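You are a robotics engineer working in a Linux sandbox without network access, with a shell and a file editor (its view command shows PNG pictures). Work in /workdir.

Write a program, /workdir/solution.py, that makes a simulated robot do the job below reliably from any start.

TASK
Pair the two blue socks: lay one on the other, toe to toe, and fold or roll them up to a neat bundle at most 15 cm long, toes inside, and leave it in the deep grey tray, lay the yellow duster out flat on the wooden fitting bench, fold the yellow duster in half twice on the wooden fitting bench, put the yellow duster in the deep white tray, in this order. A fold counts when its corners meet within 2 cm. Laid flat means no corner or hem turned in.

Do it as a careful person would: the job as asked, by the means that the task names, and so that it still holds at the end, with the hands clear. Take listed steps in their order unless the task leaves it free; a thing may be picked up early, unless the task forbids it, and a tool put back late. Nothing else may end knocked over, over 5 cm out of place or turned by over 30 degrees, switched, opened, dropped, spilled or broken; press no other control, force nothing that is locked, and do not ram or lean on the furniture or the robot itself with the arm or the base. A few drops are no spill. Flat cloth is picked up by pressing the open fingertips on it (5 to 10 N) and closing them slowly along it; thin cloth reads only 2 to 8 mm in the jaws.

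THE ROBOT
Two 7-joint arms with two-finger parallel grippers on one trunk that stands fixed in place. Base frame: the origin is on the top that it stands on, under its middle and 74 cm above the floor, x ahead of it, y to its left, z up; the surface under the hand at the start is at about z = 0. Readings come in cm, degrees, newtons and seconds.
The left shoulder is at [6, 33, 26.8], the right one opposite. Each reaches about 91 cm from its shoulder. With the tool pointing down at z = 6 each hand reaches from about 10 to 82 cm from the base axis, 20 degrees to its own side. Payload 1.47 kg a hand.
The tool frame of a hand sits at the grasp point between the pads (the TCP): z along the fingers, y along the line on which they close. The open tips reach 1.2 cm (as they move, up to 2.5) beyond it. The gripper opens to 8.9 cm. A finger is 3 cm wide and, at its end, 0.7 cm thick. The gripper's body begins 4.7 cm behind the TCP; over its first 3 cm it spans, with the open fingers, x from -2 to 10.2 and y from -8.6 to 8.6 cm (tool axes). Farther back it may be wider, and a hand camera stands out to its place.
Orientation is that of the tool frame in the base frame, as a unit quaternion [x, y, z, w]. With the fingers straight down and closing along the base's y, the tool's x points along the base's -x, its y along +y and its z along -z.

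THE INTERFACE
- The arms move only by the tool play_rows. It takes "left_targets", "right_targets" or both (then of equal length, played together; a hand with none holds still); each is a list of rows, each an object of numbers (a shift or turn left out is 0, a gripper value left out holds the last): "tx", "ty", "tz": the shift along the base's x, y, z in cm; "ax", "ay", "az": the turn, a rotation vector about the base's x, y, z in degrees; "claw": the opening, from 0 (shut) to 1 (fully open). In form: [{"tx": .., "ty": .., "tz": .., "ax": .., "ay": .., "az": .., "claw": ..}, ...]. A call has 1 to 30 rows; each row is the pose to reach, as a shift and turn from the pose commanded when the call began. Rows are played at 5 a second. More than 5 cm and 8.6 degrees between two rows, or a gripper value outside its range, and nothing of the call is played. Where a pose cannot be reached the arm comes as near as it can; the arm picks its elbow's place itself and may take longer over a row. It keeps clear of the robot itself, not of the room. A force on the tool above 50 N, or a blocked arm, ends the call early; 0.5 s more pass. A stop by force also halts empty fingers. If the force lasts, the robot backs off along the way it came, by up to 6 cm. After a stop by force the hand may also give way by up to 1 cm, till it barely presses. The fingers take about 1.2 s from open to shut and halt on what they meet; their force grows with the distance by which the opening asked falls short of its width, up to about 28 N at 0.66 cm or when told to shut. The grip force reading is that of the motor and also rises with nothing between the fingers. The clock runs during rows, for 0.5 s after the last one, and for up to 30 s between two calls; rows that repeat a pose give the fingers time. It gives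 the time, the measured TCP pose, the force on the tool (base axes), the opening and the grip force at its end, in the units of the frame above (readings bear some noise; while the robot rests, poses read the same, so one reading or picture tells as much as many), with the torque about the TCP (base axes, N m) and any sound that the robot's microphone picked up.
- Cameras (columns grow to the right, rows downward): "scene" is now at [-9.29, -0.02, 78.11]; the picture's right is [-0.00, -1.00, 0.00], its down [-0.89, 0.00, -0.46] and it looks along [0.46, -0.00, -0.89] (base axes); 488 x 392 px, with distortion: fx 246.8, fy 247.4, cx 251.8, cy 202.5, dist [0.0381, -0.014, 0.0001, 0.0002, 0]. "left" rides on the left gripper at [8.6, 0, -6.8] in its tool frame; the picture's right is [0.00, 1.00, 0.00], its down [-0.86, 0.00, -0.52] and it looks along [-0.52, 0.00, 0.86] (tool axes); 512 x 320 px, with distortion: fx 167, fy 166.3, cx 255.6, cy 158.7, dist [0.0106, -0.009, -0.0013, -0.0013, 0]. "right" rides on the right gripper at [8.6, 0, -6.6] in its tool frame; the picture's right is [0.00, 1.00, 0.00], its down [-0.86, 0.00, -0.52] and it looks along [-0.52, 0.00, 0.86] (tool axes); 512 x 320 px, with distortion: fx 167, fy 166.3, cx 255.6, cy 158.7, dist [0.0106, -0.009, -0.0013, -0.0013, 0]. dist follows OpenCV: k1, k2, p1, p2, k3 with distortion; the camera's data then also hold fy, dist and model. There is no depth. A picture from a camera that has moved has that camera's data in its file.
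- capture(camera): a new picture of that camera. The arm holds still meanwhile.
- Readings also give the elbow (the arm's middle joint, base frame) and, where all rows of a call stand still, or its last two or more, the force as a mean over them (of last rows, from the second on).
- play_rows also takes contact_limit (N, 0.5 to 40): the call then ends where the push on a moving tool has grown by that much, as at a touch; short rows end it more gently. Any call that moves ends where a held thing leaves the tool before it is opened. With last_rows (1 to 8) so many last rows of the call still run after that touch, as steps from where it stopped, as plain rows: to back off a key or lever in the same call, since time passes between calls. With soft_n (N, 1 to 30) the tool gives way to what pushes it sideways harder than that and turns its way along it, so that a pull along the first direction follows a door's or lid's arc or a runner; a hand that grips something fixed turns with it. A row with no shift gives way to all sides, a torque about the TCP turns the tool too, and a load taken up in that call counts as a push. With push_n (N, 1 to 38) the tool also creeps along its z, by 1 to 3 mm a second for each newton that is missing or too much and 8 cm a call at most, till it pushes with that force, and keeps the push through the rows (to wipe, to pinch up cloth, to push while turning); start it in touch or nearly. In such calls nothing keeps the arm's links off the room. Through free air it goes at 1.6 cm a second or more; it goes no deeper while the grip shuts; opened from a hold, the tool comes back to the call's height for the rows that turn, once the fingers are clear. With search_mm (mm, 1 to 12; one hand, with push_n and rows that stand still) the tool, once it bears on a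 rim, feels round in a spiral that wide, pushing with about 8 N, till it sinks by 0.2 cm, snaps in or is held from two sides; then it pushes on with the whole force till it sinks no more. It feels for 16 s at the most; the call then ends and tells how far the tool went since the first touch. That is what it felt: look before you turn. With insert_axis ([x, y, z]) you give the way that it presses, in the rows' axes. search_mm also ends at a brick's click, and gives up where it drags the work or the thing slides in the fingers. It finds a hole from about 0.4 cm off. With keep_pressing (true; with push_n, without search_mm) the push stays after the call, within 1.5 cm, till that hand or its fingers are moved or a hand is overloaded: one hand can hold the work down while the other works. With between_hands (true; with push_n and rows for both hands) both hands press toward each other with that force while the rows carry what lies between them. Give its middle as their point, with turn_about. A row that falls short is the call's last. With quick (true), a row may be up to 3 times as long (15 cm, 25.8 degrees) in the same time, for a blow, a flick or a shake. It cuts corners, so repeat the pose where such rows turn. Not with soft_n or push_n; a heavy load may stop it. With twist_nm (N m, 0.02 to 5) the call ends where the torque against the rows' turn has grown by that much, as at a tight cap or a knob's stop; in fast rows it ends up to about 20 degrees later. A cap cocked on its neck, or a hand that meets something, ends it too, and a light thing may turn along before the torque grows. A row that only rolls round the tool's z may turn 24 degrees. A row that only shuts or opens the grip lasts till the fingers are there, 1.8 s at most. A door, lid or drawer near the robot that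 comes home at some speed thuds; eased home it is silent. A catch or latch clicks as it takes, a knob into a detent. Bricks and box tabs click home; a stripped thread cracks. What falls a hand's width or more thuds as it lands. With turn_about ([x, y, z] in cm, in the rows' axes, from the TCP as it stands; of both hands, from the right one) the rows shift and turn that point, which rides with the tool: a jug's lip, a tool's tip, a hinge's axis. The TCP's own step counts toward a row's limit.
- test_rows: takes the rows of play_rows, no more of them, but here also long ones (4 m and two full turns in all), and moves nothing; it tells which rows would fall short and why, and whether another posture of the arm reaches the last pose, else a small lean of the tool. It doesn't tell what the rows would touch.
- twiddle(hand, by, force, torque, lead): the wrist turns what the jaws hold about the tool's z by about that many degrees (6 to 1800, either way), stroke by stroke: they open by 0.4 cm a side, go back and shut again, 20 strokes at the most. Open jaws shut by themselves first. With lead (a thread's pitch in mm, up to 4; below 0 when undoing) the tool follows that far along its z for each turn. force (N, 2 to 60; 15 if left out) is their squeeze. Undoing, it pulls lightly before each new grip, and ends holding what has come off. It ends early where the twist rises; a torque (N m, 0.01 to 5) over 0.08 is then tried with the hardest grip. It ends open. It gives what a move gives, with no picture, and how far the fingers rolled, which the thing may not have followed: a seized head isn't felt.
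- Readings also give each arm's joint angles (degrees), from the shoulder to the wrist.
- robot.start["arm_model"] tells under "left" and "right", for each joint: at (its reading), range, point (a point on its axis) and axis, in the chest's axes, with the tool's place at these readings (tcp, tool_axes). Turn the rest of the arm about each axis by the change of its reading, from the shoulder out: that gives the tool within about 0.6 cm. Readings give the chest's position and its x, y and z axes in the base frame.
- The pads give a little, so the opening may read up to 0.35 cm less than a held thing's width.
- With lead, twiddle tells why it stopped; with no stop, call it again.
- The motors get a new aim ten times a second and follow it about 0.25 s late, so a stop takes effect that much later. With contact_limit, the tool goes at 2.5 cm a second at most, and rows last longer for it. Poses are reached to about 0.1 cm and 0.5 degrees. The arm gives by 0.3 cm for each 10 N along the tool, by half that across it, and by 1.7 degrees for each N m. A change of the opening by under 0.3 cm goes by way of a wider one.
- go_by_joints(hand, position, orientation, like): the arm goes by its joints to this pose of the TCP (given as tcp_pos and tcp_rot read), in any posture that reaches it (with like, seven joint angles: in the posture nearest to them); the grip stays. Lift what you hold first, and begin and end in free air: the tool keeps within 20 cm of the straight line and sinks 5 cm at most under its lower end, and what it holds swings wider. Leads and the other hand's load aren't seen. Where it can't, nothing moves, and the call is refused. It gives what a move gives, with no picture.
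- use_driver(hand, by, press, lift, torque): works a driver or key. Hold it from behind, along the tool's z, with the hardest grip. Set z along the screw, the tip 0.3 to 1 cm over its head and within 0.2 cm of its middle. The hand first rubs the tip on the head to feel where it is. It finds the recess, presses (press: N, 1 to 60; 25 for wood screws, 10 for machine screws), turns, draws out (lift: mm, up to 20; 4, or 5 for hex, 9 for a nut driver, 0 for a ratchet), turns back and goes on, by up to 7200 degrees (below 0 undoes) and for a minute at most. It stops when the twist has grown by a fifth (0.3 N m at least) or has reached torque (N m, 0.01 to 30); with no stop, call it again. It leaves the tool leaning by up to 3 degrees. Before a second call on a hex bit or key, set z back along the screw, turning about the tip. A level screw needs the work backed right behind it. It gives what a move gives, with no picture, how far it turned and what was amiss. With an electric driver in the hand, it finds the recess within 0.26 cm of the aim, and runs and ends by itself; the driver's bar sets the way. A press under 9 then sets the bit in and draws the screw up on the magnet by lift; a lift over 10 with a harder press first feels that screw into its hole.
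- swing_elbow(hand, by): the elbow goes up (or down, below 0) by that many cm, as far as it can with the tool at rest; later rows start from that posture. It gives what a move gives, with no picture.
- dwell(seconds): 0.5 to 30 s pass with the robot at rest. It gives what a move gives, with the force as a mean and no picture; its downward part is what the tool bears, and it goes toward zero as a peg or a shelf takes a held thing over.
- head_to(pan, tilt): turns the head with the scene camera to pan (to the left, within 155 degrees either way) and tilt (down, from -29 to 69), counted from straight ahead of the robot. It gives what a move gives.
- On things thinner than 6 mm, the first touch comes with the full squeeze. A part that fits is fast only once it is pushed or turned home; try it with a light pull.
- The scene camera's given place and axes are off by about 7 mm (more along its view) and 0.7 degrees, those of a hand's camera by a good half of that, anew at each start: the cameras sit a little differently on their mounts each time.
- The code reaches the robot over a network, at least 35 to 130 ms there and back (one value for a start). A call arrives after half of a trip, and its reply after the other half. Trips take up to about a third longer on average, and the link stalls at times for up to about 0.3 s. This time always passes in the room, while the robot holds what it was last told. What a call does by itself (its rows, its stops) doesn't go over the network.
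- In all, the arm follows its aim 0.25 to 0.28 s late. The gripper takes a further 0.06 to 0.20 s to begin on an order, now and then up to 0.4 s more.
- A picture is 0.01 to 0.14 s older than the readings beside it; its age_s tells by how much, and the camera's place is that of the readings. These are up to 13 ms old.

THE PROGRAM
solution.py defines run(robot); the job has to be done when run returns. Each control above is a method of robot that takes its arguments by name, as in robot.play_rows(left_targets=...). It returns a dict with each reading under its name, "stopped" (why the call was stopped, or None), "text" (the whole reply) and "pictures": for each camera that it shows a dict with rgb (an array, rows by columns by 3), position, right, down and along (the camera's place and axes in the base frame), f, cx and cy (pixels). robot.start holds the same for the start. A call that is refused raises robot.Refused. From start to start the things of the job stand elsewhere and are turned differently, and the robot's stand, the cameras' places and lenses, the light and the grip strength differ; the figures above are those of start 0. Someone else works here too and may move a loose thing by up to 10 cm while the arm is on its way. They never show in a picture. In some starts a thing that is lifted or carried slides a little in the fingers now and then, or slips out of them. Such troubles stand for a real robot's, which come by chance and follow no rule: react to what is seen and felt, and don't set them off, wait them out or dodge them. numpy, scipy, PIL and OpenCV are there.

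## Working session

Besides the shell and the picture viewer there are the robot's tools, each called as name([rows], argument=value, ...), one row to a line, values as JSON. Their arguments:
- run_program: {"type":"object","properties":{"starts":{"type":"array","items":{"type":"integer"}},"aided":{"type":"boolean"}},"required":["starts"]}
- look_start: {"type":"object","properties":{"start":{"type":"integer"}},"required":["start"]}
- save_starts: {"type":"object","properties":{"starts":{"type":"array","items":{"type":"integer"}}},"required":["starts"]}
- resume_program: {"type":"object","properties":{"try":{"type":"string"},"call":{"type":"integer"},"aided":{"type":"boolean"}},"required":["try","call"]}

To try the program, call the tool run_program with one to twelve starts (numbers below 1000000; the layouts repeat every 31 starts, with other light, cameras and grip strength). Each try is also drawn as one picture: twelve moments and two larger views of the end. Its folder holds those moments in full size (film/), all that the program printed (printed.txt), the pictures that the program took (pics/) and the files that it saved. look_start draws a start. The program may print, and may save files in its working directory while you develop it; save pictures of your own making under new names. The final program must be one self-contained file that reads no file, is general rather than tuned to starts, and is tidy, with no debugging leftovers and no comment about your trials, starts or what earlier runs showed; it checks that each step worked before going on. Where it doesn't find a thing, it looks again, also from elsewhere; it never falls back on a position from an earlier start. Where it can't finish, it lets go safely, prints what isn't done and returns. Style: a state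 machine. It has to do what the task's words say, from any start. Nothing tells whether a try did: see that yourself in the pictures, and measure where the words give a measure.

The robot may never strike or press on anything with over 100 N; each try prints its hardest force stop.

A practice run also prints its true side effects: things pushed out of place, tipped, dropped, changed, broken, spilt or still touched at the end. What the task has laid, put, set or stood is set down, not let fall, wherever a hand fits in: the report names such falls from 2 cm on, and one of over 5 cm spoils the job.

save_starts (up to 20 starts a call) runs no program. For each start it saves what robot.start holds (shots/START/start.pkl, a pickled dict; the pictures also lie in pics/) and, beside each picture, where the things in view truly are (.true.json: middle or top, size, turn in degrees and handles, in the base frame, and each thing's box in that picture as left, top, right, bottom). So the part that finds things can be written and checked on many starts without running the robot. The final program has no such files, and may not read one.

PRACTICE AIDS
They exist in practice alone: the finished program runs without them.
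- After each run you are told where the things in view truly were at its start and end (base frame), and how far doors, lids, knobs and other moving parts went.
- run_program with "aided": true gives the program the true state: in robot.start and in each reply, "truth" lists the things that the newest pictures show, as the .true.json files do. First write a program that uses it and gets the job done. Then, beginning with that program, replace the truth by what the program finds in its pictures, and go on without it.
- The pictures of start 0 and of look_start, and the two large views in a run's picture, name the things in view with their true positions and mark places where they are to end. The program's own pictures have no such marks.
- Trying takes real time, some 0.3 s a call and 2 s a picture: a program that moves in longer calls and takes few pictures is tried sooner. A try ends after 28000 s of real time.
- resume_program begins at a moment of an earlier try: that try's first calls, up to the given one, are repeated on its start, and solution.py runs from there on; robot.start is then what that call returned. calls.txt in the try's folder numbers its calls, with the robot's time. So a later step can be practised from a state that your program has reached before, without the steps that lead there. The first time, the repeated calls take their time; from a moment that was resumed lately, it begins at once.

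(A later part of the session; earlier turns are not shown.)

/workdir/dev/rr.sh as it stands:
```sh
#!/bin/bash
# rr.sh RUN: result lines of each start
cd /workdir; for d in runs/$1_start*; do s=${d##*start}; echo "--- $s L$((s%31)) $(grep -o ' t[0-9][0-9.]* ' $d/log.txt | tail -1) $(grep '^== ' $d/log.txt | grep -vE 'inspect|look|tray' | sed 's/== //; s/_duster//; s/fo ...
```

```bash
cd /workdir; cat dev/plan.txt; dev/rr.sh 036 'L '
```

```text
{465: {'FB': (8.8, 0, 1.0, [(4, 25, 2.0, 1.2), (7, 45, 2.0, 1.2), (4, 0, 2.0, 1.2), (4, 45, 2.0, 1.2), (4, 0, 2.0, 3.0), (1, 0, 2.0, 1.2), (7, 25, 2.0, 1.2), (7, 0, 2.0, 1.2), (7, 25, 2.0, 1.2)]), 'T': [('A', 5), ('B', 5.5), ('D', 6.5), ('C', 6.5)]}, 466: {'FB': (6.0, 0, 1.0, [(7, 0, 2.0, 1.2), (7, 45, 2.0, 1.2), (7, 25, 2.0, 1.2), (1, 0, 2.0, 1.2), (4, 0, 2.0, 1.2), (4, 25, 2.0, 1.2), (4, 45, 2.0, 1.2), (4, 0, 2.0, 3.0), (7, 45, 2.0, 1.2)]), 'T': [('B', 5.5), ('D', 6.5), ('A', 5), ('F', 6.5)]}, 469: {'FB': (8.8, -3, 1.0, [(7, 0, 2.0, 1.2), (4, 45, 2.0, 1.2), (4, 0, 2.0, 1.2), (4, 0, 2.0, 3.0), (1, 0, 2.0, 1.2), (7, 25, 2.0, 1.2), (4, 25, 2.0, 1.2), (7, 45, 2.0, 1.2), (7, 0, 2.0, 1.2)]), 'T': [('D', 6.5), ('A', 6.5), ('C', 6.5), ('B', 5.5)]}, 472: {'FB': (6.0, -3, 1.0, [(4, 0, 2.0, 3.0), (4, 25, 2.0, 1.2), (7, 45, 2.0, 1.2), (7, 25, 2.0, 1.2), (4, 45, 2.0, 1.2), (1, 0, 2.0, 1.2), (7, 0, 2.0, 1.2), (4, 0, 2.0, 1.2), (7, 25, 2.0, 1.2)]), 'T': [('C', 6.5), ('B', 7), ('E', 6.5), ('A', 5)]}, 473: {'FB': (8.8, 0, 1.0, [(4, 0, 2.0, 3.0), (7, 25, 2.0, 1.2), (7, 0, 2.0, 1.2), (1, 0, 2.0, 1.2), (4, 25, 2.0, 1.2), (4, 0, 2.0, 1.2), (4, 45, 2.0, 1.2), (7, 45, 2.0, 1.2), (7, 45, 2.0, 1.2)]), 'T': [('F', 6.5), ('A', 5, 4, 25), ('B', 5.5, 4, 25), ('D', 7.5)]}, 474: {'FB': (6.0, 0, 1.0, [(4, 45, 2.0, 1.2), (7, 45, 2.0, 1.2), (1, 0, 2.0, 1.2),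 (7, 0, 2.0, 1.2), (4, 0, 2.0, 1.2), (7, 25, 2.0, 1.2), (4, 25, 2.0, 1.2), (4, 0, 2.0, 3.0), (7, 0, 2.0, 1.2)]), 'T': [('B', 5.5, 4, 25), ('E', 6.5), ('A', 6.5), ('C', 6.5)]}, 476: {'FB': (8.8, -3, 1.0, [(7, 45, 2.0, 1.2), (4, 0, 2.0, 1.2), (7, 25, 2.0, 1.2), (4, 45, 2.0, 1.2), (4, 25, 2.0, 1.2), (1, 0, 2.0, 1.2), (7, 0, 2.0, 1.2), (4, 0, 2.0, 3.0), (7, 25, 2.0, 1.2)]), 'T': [('A', 5), ('B', 5.5), ('D', 6.5), ('C', 6.5)]}, 480: {'FB': (6.0, -3, 1.0, [(4, 0, 2.0, 3.0), (1, 0, 2.0, 1.2), (7, 45, 2.0, 1.2), (4, 25, 2.0, 1.2), (7, 25, 2.0, 1.2), (7, 0, 2.0, 1.2), (4, 45, 2.0, 1.2), (4, 0, 2.0, 1.2), (7, 45, 2.0, 1.2)]), 'T': [('B', 5.5), ('D', 6.5), ('A', 5), ('F', 6.5)]}, 484: {'FB': (8.8, 0, 1.0, [(4, 0, 2.0, 1.2), (1, 0, 2.0, 1.2), (7, 45, 2.0, 1.2), (4, 45, 2.0, 1.2), (4, 25, 2.0, 1.2), (4, 0, 2.0, 3.0), (7, 0, 2.0, 1.2), (7, 25, 2.0, 1.2), (7, 0, 2.0, 1.2)]), 'T': [('D', 6.5), ('A', 6.5), ('C', 6.5), ('B', 5.5)]}, 485: {'FB': (6.0, 0, 1.0, [(7, 45, 2.0, 1.2), (1, 0, 2.0, 1.2), (7, 0, 2.0, 1.2), (7, 25, 2.0, 1.2), (4, 25, 2.0, 1.2), (4, 45, 2.0, 1.2), (4, 0, 2.0, 1.2), (4, 0, 2.0, 3.0), (7, 25, 2.0, 1.2)]), 'T': [('C', 6.5), ('B', 7), ('E', 6.5), ('A', 5)]}, 491: {'FB': (8.8, -3, 1.0, [(7, 45, 2.0, 1.2), (4, 25, 2.0, 1.2), (4, 0, 2.0, 1.2), (1, 0, 2.0, 1.2), (7, 0, 2.0, 1.2), (4, 0, 2.0, 3.0), (7, 25, 2.0, 1.2), (4, 45, 2.0, 1.2), (7, 45, 2.0, 1.2)]), 'T': [('F', 6.5), ('A', 5, 4, 25), ('B', 5.5, 4, 25), ('D', 7.5)]}, 495: {'FB': (6.0, -3, 1.0, [(4, 0, 2.0, 1.2), (1, 0, 2.0, 1.2), (7, 45, 2.0, 1.2), (4, 45, 2.0, 1.2), (4, 0, 2.0, 3.0), (4, 25, 2.0, 1.2), (7, 25, 2.0, 1.2), (7, 0, 2.0, 1.2), (7, 0, 2.0, 1.2)]), 'T': [('B', 5.5, 4, 25), ('E', 6.5), ('A', 6.5), ('C', 6.5)]}}--- 465 L0  t343.2  drag spread half middle testA testB testD testC 
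L before len [14.8 14.6 13.2 12.7] u [-0.2 -1.6 -2. ] v [-0.4 -0.3  0.3] size [28.8 15.2] L12.0
L pinched m20.5 u 0.2,20.5,20.0 v -0.5,-0.7,-0.0 z 1.4,0.3,0.3,0.9 L1 -11.0,7.4 h0.2 w1.13 lean0
L hang m6.7 u 2.5,4.4,6.7 v -0.0,-0.9,-0.4 z 5.1,4.6,5.4,6.6 L1 -3.3,7.1 h15.5 w1.13 lean0
L lay4,25,2.0,1.2 m4.0 u 3.3,3.4,2.8 v 2.2,0.8,1.7 z 0.3,2.1,2.5,3.5 L1 6.5,5.1 h2.0 w1.08 lean25
L lay7,45,2.0,1.2 m5.2 u 2.6,2.6,1.1 v 4.5,3.0,3.6 z 0.3,1.7,2.7,3.9 L1 7.8,2.9 h2.0 w1.04 lean45
L lay4,0,2.0,1.2 m5.1 u 4.4,5.1,3.8 v 0.8,-0.2,0.2 z 0.3,1.7,2.1,3.8 L1 5.3,5.9 h2.0 w1.08 lean0
L lay4,45,2.0,1.2 m5.5 u 3.3,3.8,2.0 v 4.4,3.4,3.3 z 0.3,1.4,2.2,3.9 L1 7.0,3.0 h2.0 w1.00 lean45
L lay4,0,2.0,3.0 m4.5 u 3.9,4.3,2.6 v 1.5,1.3,1.2 z 0.3,1.0,1.6,3.5 L1 6.1,4.9 h2.0 w1.00 lean0
L lay1,0,2.0,1.2 m3.2 u 2.3,3.1,1.5 v -0.6,-0.8,-0.8 z 0.3,0.5,1.0,2.0 L1 8.1,7.3 h2.0 w1.00 lean0
L lay7,25,2.0,1.2 m2.2 u 1.8,2.0,0.3 v -0.8,-1.0,-1.1 z 0.3,0.7,1.3,2.1 L1 9.0,7.6 h2.0 w1.00 lean25
L lay7,0,2.0,1.2 m3.6 u 3.1,3.5,2.0 v -1.0,-0.8,-0.9 z 0.3,0.3,0.8,2.0 L1 7.3,7.6 h2.0 w1.00 lean0
L lay7,25,2.0,1.2 m2.6 u 2.3,2.3,0.4 v -1.3,-1.0,-1.1 z 0.3,0.8,1.4,2.1 L1 9.1,7.9 h2.0 w1.00 lean25
R FB j8.8 a0 o1.0 m2.6 u 2.3,2.3,0.4 v -1.2,-0.9,-1.1 z 0.3,0.8,1.4,2.1 top 3.8 size 15.8,15.7 area 229
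L heldA m2.5 u 2.3,2.3,0.3 v -1.1,-0.8,-1.1 z 0.3,0.8,1.4,2.2 L1 8.4,7.5 h0.8 w1.19 lean22
L hang m6.1 u 1.8,4.3,6.1 v 0.1,0.9,-0.3 z 2.9,3.5,4.8,6.9 L1 -2.3,5.9 h15.3 w1.03 lean0
L laid m2.2 u 2.1,1.7,0.2 v -0.7,0.2,-0.1 z 0.3,0.8,1.2,2.1 L1 8.8,6.4 h2.0 w1.06 lean0
R TA b5 lead4 lean0 m2.2 u 2.2,1.8,0.3 v -0.6,0.3,-0.1 z 0.3,0.7,1.2,2.1 top 3.7 size 15.5,15.4 area 224
L heldB m2.3 u 2.2,1.8,0.3 v -0.7,0.3,-0.1 z 0.3,0.7,1.2,2.1 L1 5.4,9.7 h0.7 w1.44 lean-0
L hang m3.5 u 1.9,1.6,0.0 v 1.9,3.1,3.2 z 3.7,4.9,4.8,5.3 L1 5.1,-0.6 h14.4 w1.30 lean0
L laid m2.1 u 2.0,1.8,0.1 v -0.5,0.3,0.2 z 0.3,0.8,1.3,2.1 L1 5.3,9.1 h2.0 w1.30 lean0
R TB b5.5 lead4 lean0 m2.1 u 2.0,1.8,0.1 v -0.5,0.3,0.3 z 0.3,0.8,1.3,2.0 top 3.9 size 15.5,15.3 area 223
L heldD m1.9 u 1.5,1.1,0.9 v -1.2,-0.5,0.7 z 0.8,1.6,1.8,5.1 L1 -0.3,0.9 h0.8 w1.17 lean-16
L hang m1.7 u 1.3,0.7,-0.3 v -1.2,-0.7,-0.5 z 17.8,18.8,19.5,22.2 L1 -0.3,0.9 h18.0 w1.06 lean0
L laid m1.8 u 1.2,0.7,-0.3 v -1.3,-0.9,-0.6 z 1.9,2.9,3.6,6.3 L1 -0.4,0.9 h2.0 w1.06 lean0
R TD b6.5 lead4 lean0 m2.1 u 1.6,1.4,-0.4 v -1.1,-1.0,-0.5 z 0.3,0.7,1.3,2.2 top 2.9 size 15.5,15.6 area 227
L heldC m2.0 u 1.6,1.3,-0.3 v -1.1,-1.0,-0.5 z 0.3,0.7,1.3,2.2 L1 8.7,10.2 h0.7 w1.20 lean16
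L hang m4.1 u 2.9,3.4,3.5 v -1.2,-0.7,2.1 z 2.3,3.1,3.6,5.3 L1 -1.8,-0.7 h17.7 w1.11 lean0
L laid m2.9 u 2.1,2.1,0.3 v -2.0,-1.9,-1.5 z 0.3,0.5,1.2,2.2 L1 8.4,10.7 h2.0 w1.11 lean0
R TC b6.5 lead4 lean0 m3.0 u 2.0,2.0,0.3 v -2.3,-2.2,-1.6 z 0.3,0.5,1.2,2.2 top 4.7 size 15.6,15.8 area 226
--- 466 L1  t248.7  drag drag spread half middle 
L before len [13.9 14.8 12.7 12.5] u [ 0.9 -1.2 -1.4] v [0.2 0.6 0.1] size [30.4 14.5] L14.2
L pinched m24.9 u -1.9,22.9,22.0 v 0.3,0.3,-0.1 z 2.0,0.4,0.3,2.2 L1 -11.4,6.7 h0.3 w1.18 lean0
L hang m7.9 u 3.6,5.2,7.7 v 0.3,0.6,1.7 z 6.1,2.3,5.2,8.4 L1 -3.8,5.4 h17.7 w1.08 lean0
L lay7,0,2.0,1.2 m9.9 u 9.8,7.5,5.2 v -1.1,-0.8,0.9 z 0.3,0.9,1.8,1.9 L1 4.5,7.0 h2.0 w1.08 lean0
L lay7,45,2.0,1.2 m6.8 u 5.4,2.4,-1.0 v -0.9,-0.5,1.4 z 0.3,0.3,1.2,2.3 L1 10.5,6.3 h2.0 w1.00 lean45
L lay7,25,2.0,1.2 m6.1 u 4.9,2.4,-0.7 v -0.5,-0.1,1.8 z 0.3,0.5,1.1,2.1 L1 10.5,5.7 h2.0 w1.00 lean25
L lay1,0,2.0,1.2 m5.1 u 4.4,2.3,-0.5 v 0.6,0.8,2.4 z 0.3,0.4,0.9,2.2 L1 10.2,5.2 h2.0 w0.86 lean0
L lay4,0,2.0,1.2 m4.7 u 4.2,2.9,-0.2 v 0.8,0.2,2.6 z 0.3,0.3,0.9,1.8 L1 9.8,5.1 h2.0 w0.86 lean0
L lay4,25,2.0,1.2 m5.8 u 4.0,2.0,-1.4 v 1.0,0.7,3.0 z 0.3,0.3,1.0,1.9 L1 11.3,4.5 h2.0 w0.86 lean25
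L lay4,45,2.0,1.2 m6.2 u 3.8,1.4,-2.1 v 1.3,0.9,3.0 z 0.3,0.3,1.1,1.9 L1 12.1,4.6 h2.0 w0.80 lean45
L lay4,0,2.0,3.0 m6.4 u 5.9,3.5,0.0 v 0.2,0.6,2.6 z 0.3,0.4,0.9,1.7 L1 9.7,4.8 h2.0 w0.70 lean0
L lay7,45,2.0,1.2 m14.7 u 7.8,7.6,-3.9 v -3.5,-3.6,5.4 z 0.3,0.3,0.8,0.4 L1 12.7,3.0 h2.0 w0.67 lean45
R FB j6.0 a0 o1.0 m14.7 u 6.1,5.9,-2.0 v -5.8,-5.8,6.4 z 0.3,0.3,0.8,0.4 top 4.4 size 22.9,17.4 area 281
--- 469 L4  t270.3  drag spread spread half middle 
L before len [16.4 16.5 13.3 13.1] u [ 0.1 -3.  -3.3] v [-0.5  0.  -0.3] size [31.2 14.3] L13.2
L pinched m24.3 u -0.1,24.2,24.0 v -0.5,-0.4,-0.7 z 1.3,0.3,0.3,2.3 L1 -13.0,8.9 h0.2 w1.26 lean0
L hang m7.0 u 2.2,2.9,6.7 v 0.1,-2.0,-1.8 z 3.8,3.1,3.1,5.8 L1 -2.8,7.9 h16.7 w1.21 lean0
L lay7,0,2.0,1.2 m4.8 u 3.3,3.6,2.5 v -1.2,-3.1,-3.0 z 0.3,0.3,0.6,3.2 L1 9.8,8.8 h2.0 w1.21 lean0
L lay4,45,2.0,1.2 m4.4 u 1.8,2.3,0.0 v -0.4,-3.8,-2.0 z 0.3,0.3,0.8,3.3 L1 11.4,8.4 h2.0 w1.21 lean45
L lay4,0,2.0,1.2 m6.4 u 2.7,4.0,2.4 v -1.0,-5.0,-2.8 z 0.3,0.3,0.3,3.0 L1 10.2,8.6 h2.0 w1.21 lean0
L lay4,0,2.0,3.0 m6.6 u 3.0,4.2,2.4 v -1.0,-5.1,-2.6 z 0.3,0.3,0.3,3.0 L1 10.2,8.6 h2.0 w1.21 lean0
L lay1,0,2.0,1.2 m6.0 u 2.8,4.0,2.2 v -1.1,-4.5,-2.2 z 0.3,0.3,0.3,3.3 L1 10.1,8.7 h2.0 w1.21 lean0
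L lay7,25,2.0,1.2 m6.1 u 2.4,2.9,0.9 v -0.9,-5.4,-2.6 z 0.3,0.3,0.3,3.2 L1 11.2,8.6 h2.0 w1.21 lean25
L lay4,25,2.0,1.2 m7.0 u 2.6,2.9,0.8 v -0.9,-6.4,-3.3 z 0.3,0.3,0.5,3.1 L1 11.1,8.8 h2.0 w1.21 lean25
L lay7,45,2.0,1.2 m7.5 u 2.3,2.4,0.3 v -0.9,-7.1,-3.3 z 0.3,0.3,0.7,3.2 L1 11.5,8.7 h2.0 w1.18 lean45
L lay7,0,2.0,1.2 m7.6 u 3.4,3.9,1.9 v -1.8,-6.5,-2.5 z 0.3,0.3,0.3,3.2 L1 10.4,8.6 h2.0 w1.18 lean0
R FB j8.8 a-3 o1.0 m7.4 u 3.7,4.9,2.2 v -1.3,-5.6,-2.1 z 0.3,0.3,0.3,3.2 top 3.2 size 17.8,16.3 area 240
--- 472 L7  t241.1  drag drag spread half middle 
SETBACK stopped in row 3 (left hand): the held thing left the tool; the commanded pose is now the measured one
L before len [14.  14.3 12.8 12.3] u [ 0.3 -1.2 -1.7] v [ 0.  -0.1 -1.9] size [28.7 15.4] L13.4
L pinched m25.2 u -0.3,24.9,23.9 v 0.0,-0.5,-2.6 z 1.9,1.0,0.5,2.1 L1 -12.8,9.4 h0.2 w1.41 lean0
L hang m6.2 u 1.5,4.2,5.9 v 0.3,0.0,-1.9 z 3.8,2.9,2.6,5.1 L1 -2.4,7.5 h16.9 w1.36 lean0
L lay4,0,2.0,3.0 m3.3 u 1.8,3.2,1.3 v 0.3,-0.6,-1.8 z 0.3,0.3,1.1,3.1 L1 10.6,7.7 h2.0 w1.36 lean0
L lay4,25,2.0,1.2 m3.8 u 0.9,3.7,1.7 v 1.1,0.8,-0.5 z 0.3,0.3,1.1,4.0 L1 10.0,6.0 h2.0 w1.36 lean25
L lay7,45,2.0,1.2 m4.8 u 1.6,4.4,1.5 v 2.2,1.9,0.9 z 0.3,0.3,1.8,4.3 L1 9.9,4.3 h2.0 w1.27 lean45
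L lay7,25,2.0,1.2 m4.6 u 0.9,4.0,0.9 v 2.1,2.2,2.2 z 0.3,0.2,1.9,5.0 L1 10.4,3.6 h2.0 w1.27 lean25
L lay4,45,2.0,1.2 m4.9 u 0.9,4.4,0.7 v 2.0,2.0,2.1 z 0.3,0.2,1.5,5.0 L1 10.4,3.5 h2.0 w1.27 lean45
L lay1,0,2.0,1.2 m7.7 u 3.7,7.7,4.1 v 0.9,0.5,1.3 z 0.3,0.3,1.1,4.0 L1 8.0,4.5 h2.0 w1.27 lean0
L lay7,0,2.0,1.2 m7.0 u 5.0,7.0,2.9 v 2.4,0.0,1.8 z 0.3,0.3,1.1,3.9 L1 9.1,4.2 h2.0 w1.27 lean0
L lay4,0,2.0,1.2 m8.9 u 6.6,8.9,4.9 v 1.4,-1.0,1.5 z 0.3,0.3,1.1,3.3 L1 7.1,4.6 h2.0 w1.27 lean0
L lay7,25,2.0,1.2 m7.3 u 6.2,6.7,1.3 v 1.5,-2.9,1.9 z 0.3,0.3,0.3,3.9 L1 10.6,4.3 h2.0 w1.27 lean25
R FB j6.0 a-3 o1.0 m7.3 u 5.2,7.3,0.4 v 3.8,-0.2,2.3 z 0.3,0.3,0.3,3.9 top 3.9 size 19.8,16.6 area 269
--- 473 L8  t254.7  drag spread spread half middle 
L before len [14.7 14.6 12.9 11.8] u [-0.1 -1.8 -2.9] v [-0.1 -0.2 -6.8] size [28.8 15.1] L12.0
L pinched m21.9 u 0.0,21.9,19.5 v -0.3,-0.5,-6.8 z 1.7,0.3,0.3,2.5 L1 -11.5,7.1 h0.3 w1.39 lean0
L hang m8.4 u 2.9,5.0,8.4 v -0.0,0.5,-0.3 z 4.6,3.8,4.2,6.6 L1 -4.1,6.1 h15.5 w1.39 lean0
L lay4,0,2.0,3.0 m4.1 u 3.4,4.0,3.1 v -1.2,-1.2,-0.9 z 0.3,0.4,0.9,1.7 L1 6.9,7.4 h2.0 w1.39 lean0
L lay7,25,2.0,1.2 m2.9 u 2.3,2.5,1.0 v -1.6,-1.5,-1.3 z 0.3,0.8,1.4,2.1 L1 8.6,7.8 h2.0 w1.39 lean25
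L lay7,0,2.0,1.2 m4.0 u 3.2,3.6,1.9 v -1.6,-1.7,-1.1 z 0.3,0.5,1.0,2.0 L1 7.5,7.8 h2.0 w1.29 lean0
L lay1,0,2.0,1.2 m4.7 u 3.5,4.4,3.0 v -1.8,-1.7,-1.6 z 0.3,0.4,0.8,1.9 L1 7.0,8.0 h2.0 w1.29 lean0
L lay4,25,2.0,1.2 m4.7 u 4.1,4.3,1.8 v 1.8,1.9,1.9 z 0.3,1.4,1.9,3.9 L1 7.1,4.5 h2.0 w1.29 lean25
L lay4,0,2.0,1.2 m5.2 u 4.6,5.2,2.8 v 0.3,0.0,0.5 z 0.2,0.7,0.9,3.5 L1 6.2,6.2 h2.0 w1.33 lean0
L lay4,45,2.0,1.2 m6.2 u 5.1,5.7,2.6 v 3.4,2.6,3.3 z 0.3,0.7,0.6,3.3 L1 6.9,2.9 h2.0 w1.29 lean45
L lay7,45,2.0,1.2 m7.1 u 5.2,5.8,2.4 v 4.8,3.8,4.7 z 0.3,1.0,1.2,3.3 L1 7.0,1.2 h2.0 w1.29 lean45
L lay7,45,2.0,1.2 m7.2 u 4.7,5.4,2.3 v 5.5,4.2,5.2 z 0.2,0.4,0.6,3.1 L1 7.3,0.8 h2.0 w1.28 lean45
R FB j8.8 a0 o1.0 m7.2 u 4.0,4.8,1.7 v 6.0,4.8,5.5 z 0.2,0.4,0.6,3.0 top 4.9 size 16.6,15.2 area 235
--- 474 L9  t318.4  drag spread half middle testB testE testA testC 
L before len [14.2 14.2 13.1 13. ] u [-0.  -1.1 -1.2] v [0.5 0.2 0.2] size [28.5 15.2] L13.3
L pinched m22.6 u -0.1,22.5,22.3 v 0.4,0.5,0.5 z 1.8,0.3,0.3,1.8 L1 -11.7,6.6 h0.2 w1.23 lean0
L hang m7.1 u 2.7,5.3,7.1 v 0.6,1.4,-0.1 z 5.1,4.0,6.4,6.6 L1 -3.3,6.3 h16.8 w1.21 lean0
L lay4,45,2.0,1.2 m2.5 u 2.0,1.1,0.1 v 1.5,2.2,1.6 z 0.3,0.4,2.9,3.9 L1 9.9,4.7 h2.0 w1.06 lean45
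L lay7,45,2.0,1.2 m2.4 u 1.5,0.6,-0.9 v 1.9,1.9,1.6 z 0.3,0.4,3.3,4.4 L1 10.4,4.5 h2.0 w1.06 lean45
L lay1,0,2.0,1.2 m2.3 u 2.3,1.8,1.5 v -0.6,-0.2,-0.3 z 0.3,0.3,1.5,2.7 L1 9.1,7.0 h2.0 w0.89 lean0
L lay7,0,2.0,1.2 m3.3 u 3.0,1.7,1.1 v -1.4,-0.5,-0.3 z 0.3,0.3,1.6,2.8 L1 9.4,6.9 h2.0 w0.89 lean0
L lay4,0,2.0,1.2 m3.9 u 3.5,2.4,1.9 v -1.6,-0.8,-0.7 z 0.3,0.3,1.5,2.7 L1 8.8,6.9 h2.0 w0.89 lean0
L lay7,25,2.0,1.2 m3.0 u 3.0,1.6,0.3 v -0.2,-0.0,0.1 z 0.3,1.2,3.0,3.8 L1 9.7,6.1 h2.0 w0.89 lean25
L lay4,25,2.0,1.2 m2.4 u 2.4,1.7,0.2 v 0.1,0.2,0.6 z 0.3,0.4,2.9,3.8 L1 9.7,5.8 h2.0 w0.89 lean25
L lay4,0,2.0,3.0 m4.3 u 3.6,2.8,1.7 v -2.3,-1.7,-0.8 z 0.3,0.3,1.4,2.6 L1 8.8,6.8 h2.0 w0.84 lean0
L lay7,0,2.0,1.2 m4.5 u 3.8,2.6,1.7 v -2.4,-1.4,-0.7 z 0.3,0.3,1.5,2.6 L1 9.0,6.7 h2.0 w0.84 lean0
R FB j6.0 a0 o1.0 m4.6 u 4.0,2.8,1.8 v -2.2,-1.2,-0.7 z 0.3,0.3,1.4,2.6 top 4.3 size 16.2,16.1 area 229
L heldB m4.6 u 4.0,2.6,1.7 v -2.2,-1.2,-0.8 z 0.3,0.3,1.4,2.6 L1 4.3,10.8 h0.9 w1.19 lean0
L hang m5.0 u 4.5,3.7,2.4 v 0.6,2.9,4.4 z 1.2,4.5,4.8,5.0 L1 2.7,-1.2 h15.1 w0.99 lean0
L laid m4.5 u 4.5,3.7,3.2 v -0.2,-0.4,-0.4 z 0.3,0.3,1.4,2.7 L1 2.3,10.8 h2.0 w0.99 lean0
R TB b5.5 lead4 lean25 m4.4 u 4.4,3.8,3.2 v -0.4,-0.6,-0.6 z 0.3,0.3,1.4,2.8 top 3.8 size 16.1,16.5 area 231
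L heldE m4.7 u 1.9,1.6,0.0 v -4.4,-3.5,-3.6 z 0.3,1.1,5.1,5.7 L1 0.6,6.4 h0.7 w1.65 lean-22
L hang m4.8 u -0.7,-2.9,-4.0 v -3.4,-2.6,-2.7 z 14.2,15.3,18.9,18.8 L1 2.7,5.7 h14.1 w1.44 lean0
L laid m4.4 u 0.2,-2.0,-3.0 v -3.8,-3.1,-3.2 z 1.0,3.3,7.0,6.8 L1 1.7,6.1 h2.0 w1.40 lean0
R TE b6.5 lead4 lean0 m5.5 u 4.4,4.4,3.4 v -2.8,-3.3,-3.3 z 0.3,0.3,1.6,2.9 top 3.5 size 16.2,17.8 area 238
L heldA m5.8 u 4.6,4.5,3.5 v -3.2,-3.6,-3.9 z 0.3,0.3,1.5,2.8 L1 4.7,9.4 h0.8 w1.24 lean22
L hang m5.5 u 1.8,2.8,3.7 v -3.1,-3.3,-4.1 z 6.6,3.1,5.1,6.3 L1 0.7,8.9 h14.2 w1.08 lean0
L laid m5.6 u 4.5,3.1,2.7 v -3.4,-3.5,-4.6 z 0.3,0.3,1.6,2.6 L1 6.0,9.6 h2.0 w1.08 lean0
R TA b6.5 lead4 lean0 m5.7 u 4.5,3.1,2.6 v -3.4,-3.5,-4.4 z 0.3,0.3,1.6,2.6 top 3.3 size 15.9,18.2 area 237
L heldC m5.7 u 4.5,3.0,2.4 v -3.5,-3.6,-4.5 z 0.3,0.3,1.6,2.6 L1 6.3,12.7 h0.7 w1.18 lean16
L hang m5.0 u 4.5,4.7,4.5 v -2.0,-1.1,0.6 z 1.8,2.4,4.1,5.8 L1 -3.2,1.6 h17.6 w1.16 lean0
L laid m4.7 u 3.9,3.1,1.2 v -2.6,-2.4,-2.6 z 0.3,0.3,1.6,2.6 L1 6.9,11.7 h2.0 w1.16 lean0
R TC b6.5 lead4 lean0 m4.8 u 4.0,3.1,1.2 v -2.7,-2.5,-2.6 z 0.3,0.3,1.5,2.6 top 3.5 size 16.3,17.3 area 241
--- 476 L11  t371.1  drag spread spread peel drag spread spread half middle 
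SETBACK stopped in row 4 (left hand): the force on the tool passed its limit at 50 N (the readings are from after the stop); the commanded pose is now the measured one
SETBACK stopped in row 4 (left hand): the force on the tool passed its limit at 53 N (the readings are from after the stop); the commanded pose is now the measured one
L before len [15.7 16.1 13.5 13.6] u [ 0.4 -2.2 -2.1] v [-0.6 -0.3 -0.4] size [30.9 14.3] L13.0
L pinched m24.0 u -0.3,23.7,23.7 v -0.7,0.1,-0.1 z 1.1,0.4,0.3,2.0 L1 -12.9,8.6 h0.2 w1.25 lean0
L hang m5.5 u 1.5,3.6,5.4 v 0.0,-0.9,-1.1 z 4.1,3.1,4.2,5.5 L1 -1.7,8.6 h16.5 w1.18 lean0
L lay7,45,2.0,1.2 m1.8 u 1.8,1.4,0.4 v -0.4,-1.2,-1.4 z 0.3,0.3,1.2,3.1 L1 10.8,9.5 h2.0 w1.14 lean45
L lay4,0,2.0,1.2 m4.3 u 3.6,3.8,3.1 v -0.8,-2.1,-1.7 z 0.3,0.3,0.8,2.7 L1 8.8,9.4 h2.0 w1.13 lean0
L lay7,25,2.0,1.2 m3.8 u 2.7,2.9,1.6 v -1.0,-2.5,-1.9 z 0.3,0.3,0.8,2.9 L1 9.9,9.8 h2.0 w1.11 lean25
L lay4,45,2.0,1.2 m2.8 u 1.9,2.3,0.7 v 0.4,-1.5,-0.9 z 0.3,0.3,1.0,2.9 L1 10.7,8.8 h2.0 w1.10 lean45
L lay4,25,2.0,1.2 m4.6 u 2.1,4.0,2.2 v -0.8,-2.4,-1.5 z 0.3,0.3,1.3,3.0 L1 9.2,9.4 h2.0 w1.03 lean25
L lay1,0,2.0,1.2 m4.7 u 2.9,4.0,3.0 v -0.5,-2.4,-1.8 z 0.3,0.3,0.3,2.6 L1 9.0,9.4 h2.0 w1.03 lean0
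L lay7,0,2.0,1.2 m4.7 u 3.3,3.9,2.5 v -1.0,-2.7,-1.6 z 0.3,0.3,0.6,2.8 L1 9.3,9.6 h2.0 w1.03 lean0
L lay4,0,2.0,3.0 m6.1 u 4.9,5.5,4.4 v -1.0,-2.6,-1.7 z 0.3,0.3,0.7,2.5 L1 7.5,9.4 h2.0 w1.03 lean0
L lay7,25,2.0,1.2 m4.5 u 2.9,3.5,1.8 v -0.9,-2.9,-1.8 z 0.3,0.3,0.6,2.9 L1 9.9,9.5 h2.0 w1.03 lean25
R FB j8.8 a-3 o1.0 m4.5 u 3.0,3.9,2.0 v -0.3,-2.2,-1.4 z 0.3,0.3,0.6,3.1 top 3.1 size 17.1,15.1 area 230
--- 480 L15  t207.1  drag spread half middle 
L before len [14.3 14.5 12.6 12.7] u [ 0.2 -1.7 -1.7] v [-0.5 -0.5 -0.3] size [29.  15.5] L13.5
L pinched m25.0 u -0.3,24.6,24.8 v -0.3,-0.6,-0.3 z 1.8,0.9,0.3,0.8 L1 -13.0,9.1 h0.2 w1.28 lean0
L hang m5.8 u 1.5,4.3,5.7 v -0.5,0.7,0.7 z 3.7,1.6,5.1,5.5 L1 -2.6,7.3 h17.0 w1.24 lean0
L lay4,0,2.0,3.0 m4.0 u 3.5,0.5,0.6 v -2.0,-0.2,-0.1 z 0.3,0.3,1.4,1.9 L1 11.7,7.8 h2.0 w1.24 lean0
L lay1,0,2.0,1.2 m5.6 u 5.0,1.8,1.7 v -2.7,-0.8,-0.5 z 0.3,0.3,1.3,1.9 L1 10.4,8.2 h2.0 w1.24 lean0
L lay7,45,2.0,1.2 m6.0 u 5.3,2.3,1.8 v 2.8,3.7,3.2 z 0.3,0.3,1.7,2.8 L1 10.0,4.2 h2.0 w1.03 lean45
L lay4,25,2.0,1.2 m6.4 u 6.3,3.5,3.0 v 1.1,1.8,1.8 z 0.3,0.3,1.6,2.2 L1 9.0,5.5 h2.0 w1.03 lean25
L lay7,25,2.0,1.2 m7.0 u 6.8,4.0,3.0 v 1.7,2.3,2.6 z 0.3,0.3,2.2,3.3 L1 8.8,4.8 h2.0 w1.03 lean25
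L lay7,0,2.0,1.2 m7.9 u 7.7,5.0,3.9 v 1.9,2.8,3.6 z 0.3,0.3,1.2,2.7 L1 7.4,4.7 h2.0 w1.01 lean0
L lay4,45,2.0,1.2 m6.7 u 6.4,3.6,1.9 v 2.1,2.8,3.5 z 0.3,0.3,1.5,2.4 L1 9.7,4.6 h2.0 w0.70 lean45
L lay4,0,2.0,1.2 m7.7 u 7.7,4.7,3.0 v 1.1,2.4,3.6 z 0.3,0.3,1.0,2.1 L1 8.4,4.0 h2.0 w0.60 lean0
L lay7,45,2.0,1.2 m7.4 u 7.4,4.4,1.6 v -0.4,1.0,2.3 z 0.3,0.3,1.2,2.8 L1 10.9,4.1 h2.0 w0.56 lean45
R FB j6.0 a-3 o1.0 m7.4 u 7.2,3.9,0.5 v 1.7,2.2,2.5 z 0.3,0.3,1.1,2.9 top 4.2 size 20.4,15.3 area 259
--- 484 L19  t326.8  drag drag spread half middle testD testA 
L before len [14.6 14.9 12.7 12.9] u [ 0.3 -1.9 -1.7] v [-0.2 -0.5 -0.4] size [28.6 15.4] L11.9
L pinched m21.6 u -0.6,20.7,21.0 v -0.1,-0.4,-0.2 z 1.6,0.4,0.3,1.6 L1 -11.1,7.0 h0.2 w1.41 lean0
L hang m6.3 u 1.6,3.4,6.3 v 0.1,0.7,0.2 z 4.3,2.2,6.0,6.3 L1 -3.1,5.8 h15.4 w1.41 lean0
L lay4,0,2.0,1.2 m4.6 u 4.6,2.0,2.3 v 0.4,0.8,0.5 z 0.2,0.3,2.3,3.8 L1 7.0,5.6 h2.0 w1.41 lean0
L lay1,0,2.0,1.2 m3.7 u 3.5,1.6,1.8 v -1.2,-0.6,-1.0 z 0.3,0.3,1.2,2.6 L1 8.2,6.7 h2.0 w1.39 lean0
L lay7,45,2.0,1.2 m4.0 u 2.9,-0.1,-1.0 v -1.1,-0.6,-0.4 z 0.3,0.4,1.5,2.7 L1 10.2,6.7 h2.0 w1.35 lean45
L lay4,45,2.0,1.2 m4.3 u 3.0,0.1,-1.1 v -1.2,-0.5,0.0 z 0.3,0.3,1.5,2.7 L1 10.1,6.6 h2.0 w1.32 lean45
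L lay4,25,2.0,1.2 m4.2 u 3.3,0.7,-0.6 v -1.3,-0.4,0.3 z 0.3,0.3,1.4,2.7 L1 10.0,6.2 h2.0 w1.36 lean25
L lay4,0,2.0,3.0 m5.2 u 4.9,2.9,2.4 v -1.6,-0.9,-0.4 z 0.3,0.3,0.8,2.5 L1 7.5,6.7 h2.0 w1.33 lean0
L lay7,0,2.0,1.2 m5.7 u 5.2,2.9,1.9 v -2.3,-1.3,-0.7 z 0.3,0.3,1.1,2.6 L1 7.7,7.2 h2.0 w1.33 lean0
L lay7,25,2.0,1.2 m4.8 u 4.2,1.7,-0.0 v -2.4,-1.1,-0.4 z 0.3,0.3,1.3,2.7 L1 9.8,6.9 h2.0 w1.30 lean25
L lay7,0,2.0,1.2 m6.1 u 5.2,3.2,1.2 v -3.1,-1.9,-0.8 z 0.3,0.3,0.9,2.7 L1 8.6,7.1 h2.0 w1.33 lean0
R FB j8.8 a0 o1.0 m6.1 u 5.4,2.9,0.8 v -2.9,-1.6,-0.7 z 0.3,0.3,1.1,2.6 top 3.9 size 17.6,15.9 area 247
L heldD m4.8 u 4.3,2.5,1.8 v -2.1,-2.0,-0.3 z 0.7,0.3,1.9,5.9 L1 -1.3,1.8 h0.8 w1.24 lean-16
L hang m5.2 u 4.6,2.2,0.5 v -2.5,-2.3,-1.7 z 17.1,16.8,18.5,22.4 L1 -1.2,1.8 h17.5 w1.11 lean0
L laid m5.2 u 4.6,2.2,0.5 v -2.5,-2.4,-1.8 z 1.6,1.4,3.1,7.0 L1 -1.2,2.0 h2.0 w1.11 lean0
R TD b6.5 lead4 lean0 m6.0 u 5.0,2.6,0.8 v -3.4,-2.7,-1.3 z 0.3,0.3,1.1,3.2 top 3.4 size 18.0,16.5 area 253
L heldA m6.5 u 5.2,2.8,1.1 v -3.9,-3.1,-1.9 z 0.3,0.3,0.9,2.9 L1 7.2,8.1 h0.8 w1.15 lean22
L hang m6.0 u 3.0,3.5,5.8 v -2.6,-1.6,-1.5 z 4.2,1.9,5.4,7.7 L1 -2.0,6.6 h16.0 w0.97 lean0
L laid m6.0 u 4.2,1.6,-0.0 v -4.3,-3.2,-2.8 z 0.3,0.3,1.2,2.8 L1 8.9,8.0 h2.0 w1.05 lean0
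R TA b6.5 lead4 lean0 m5.9 u 4.2,1.6,-0.0 v -4.2,-3.3,-2.8 z 0.3,0.3,1.2,2.8 top 4.3 size 17.5,17.0 area 250
--- 485 L20  t271.7  drag spread spread spread peel spread 
--- 491 L26  t198.5  drag spread half middle 
L before len [14.8 14.6 12.5 12.2] u [-0.2 -2.3 -2.6] v [ 0.2 -0.3 -0.4] size [28.5 15.4] L11.8
L pinched m23.1 u 0.2,23.1,22.7 v 0.2,-0.7,-0.7 z 1.8,1.0,0.4,2.2 L1 -12.1,8.3 h0.3 w1.07 lean0
L hang m7.5 u 0.9,3.5,7.5 v -0.6,-0.3,-0.3 z 2.0,1.7,3.1,5.9 L1 -2.1,6.5 h15.3 w1.05 lean0
L lay7,45,2.0,1.2 m4.3 u 0.8,-0.5,-3.1 v 0.1,0.5,1.9 z 0.3,0.6,1.7,3.0 L1 11.9,7.7 h2.0 w0.99 lean45
L lay4,25,2.0,1.2 m3.2 u 1.2,1.2,-1.3 v 1.2,0.4,2.4 z 0.3,0.9,3.1,4.0 L1 10.9,6.2 h2.0 w0.99 lean25
L lay4,0,2.0,1.2 m2.8 u 1.6,1.5,-0.6 v -0.0,-0.8,1.0 z 0.3,0.3,1.6,3.1 L1 10.4,7.7 h2.0 w1.03 lean0
L lay1,0,2.0,1.2 m2.6 u 1.9,2.1,0.3 v 1.2,0.5,2.3 z 0.2,0.6,3.0,4.3 L1 9.3,6.5 h2.0 w0.99 lean0
L lay7,0,2.0,1.2 m2.9 u 1.6,1.4,-0.6 v 0.2,-0.6,1.5 z 0.3,0.3,1.6,3.1 L1 10.6,7.4 h2.0 w1.04 lean0
L lay4,0,2.0,3.0 m2.8 u 1.3,1.6,-0.3 v 0.2,-0.8,1.3 z 0.3,0.3,1.5,3.2 L1 10.5,7.4 h2.0 w1.04 lean0
L lay7,25,2.0,1.2 m4.1 u 1.1,1.9,-1.4 v 2.0,0.4,2.8 z 0.3,0.8,2.7,4.2 L1 10.6,5.8 h2.0 w1.07 lean25
L lay4,45,2.0,1.2 m6.3 u 3.6,4.0,0.8 v 5.1,3.0,6.1 z 0.3,0.3,1.6,2.7 L1 8.9,3.0 h2.0 w1.02 lean45
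L lay7,45,2.0,1.2 m8.8 u 3.8,3.7,0.5 v 7.6,5.9,8.8 z 0.3,0.3,1.5,1.8 L1 9.1,0.1 h2.0 w1.02 lean45
R FB j8.8 a-3 o1.0 m8.7 u 1.9,2.3,-1.4 v 8.3,6.5,8.6 z 0.3,0.3,1.5,1.8 top 3.3 size 15.9,15.5 area 228
--- 495 L30  t270.5  drag spread spread half middle 
L before len [14.4 14.7 12.8 13.1] u [ 0.3 -1.6 -1.3] v [-1.1  0.2  0.6] size [28.9 15.3] L13.4
L pinched m25.7 u -0.4,24.9,25.2 v -0.8,0.4,0.7 z 2.0,0.3,0.3,0.9 L1 -13.2,9.4 h0.2 w0.92 lean0
L hang m6.1 u 2.9,4.0,5.0 v 0.4,3.3,3.5 z 3.0,0.5,4.2,4.4 L1 -2.5,4.7 h16.9 w0.90 lean0
L lay4,0,2.0,1.2 m4.5 u -0.0,0.4,0.7 v -2.0,1.8,2.4 z 0.3,0.3,0.6,1.9 L1 11.8,6.1 h2.0 w0.90 lean0
L lay1,0,2.0,1.2 m4.7 u 1.9,1.3,1.8 v -2.4,1.9,2.3 z 0.3,0.3,1.6,3.0 L1 10.9,5.8 h2.0 w0.90 lean0
L lay7,45,2.0,1.2 m6.6 u 5.9,2.5,2.7 v 2.8,5.2,5.6 z 0.3,0.3,0.6,1.8 L1 10.3,2.3 h2.0 w0.79 lean45
L lay4,45,2.0,1.2 m7.2 u 7.1,3.8,3.7 v 1.4,3.5,3.7 z 0.3,0.3,1.3,2.7 L1 9.5,3.9 h2.0 w0.79 lean45
L lay4,0,2.0,3.0 m7.5 u 7.5,4.5,4.4 v 0.5,3.5,4.5 z 0.3,0.3,0.3,1.2 L1 8.4,3.9 h2.0 w0.72 lean0
L lay4,25,2.0,1.2 m7.2 u 7.2,3.9,3.5 v 0.4,3.2,4.3 z 0.3,0.3,0.5,1.7 L1 9.7,3.9 h2.0 w0.72 lean25
L lay7,25,2.0,1.2 m6.6 u 6.0,3.0,1.6 v 0.8,3.9,5.7 z 0.3,0.3,1.0,1.4 L1 11.0,2.7 h2.0 w0.72 lean25
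L lay7,0,2.0,1.2 m7.7 u 6.2,3.3,1.1 v 0.7,4.0,6.5 z 0.3,0.3,0.4,0.5 L1 10.3,2.8 h2.0 w0.67 lean0
L lay7,0,2.0,1.2 m8.2 u 6.1,3.1,0.8 v 0.4,4.0,6.8 z 0.3,0.3,0.6,0.6 L1 10.5,2.5 h2.0 w0.67 lean0
R FB j6.0 a-3 o1.0 m8.1 u 5.9,2.3,-0.4 v 1.5,4.5,6.7 z 0.3,0.3,0.6,0.5 top 4.2 size 19.4,15.4 area 232
```

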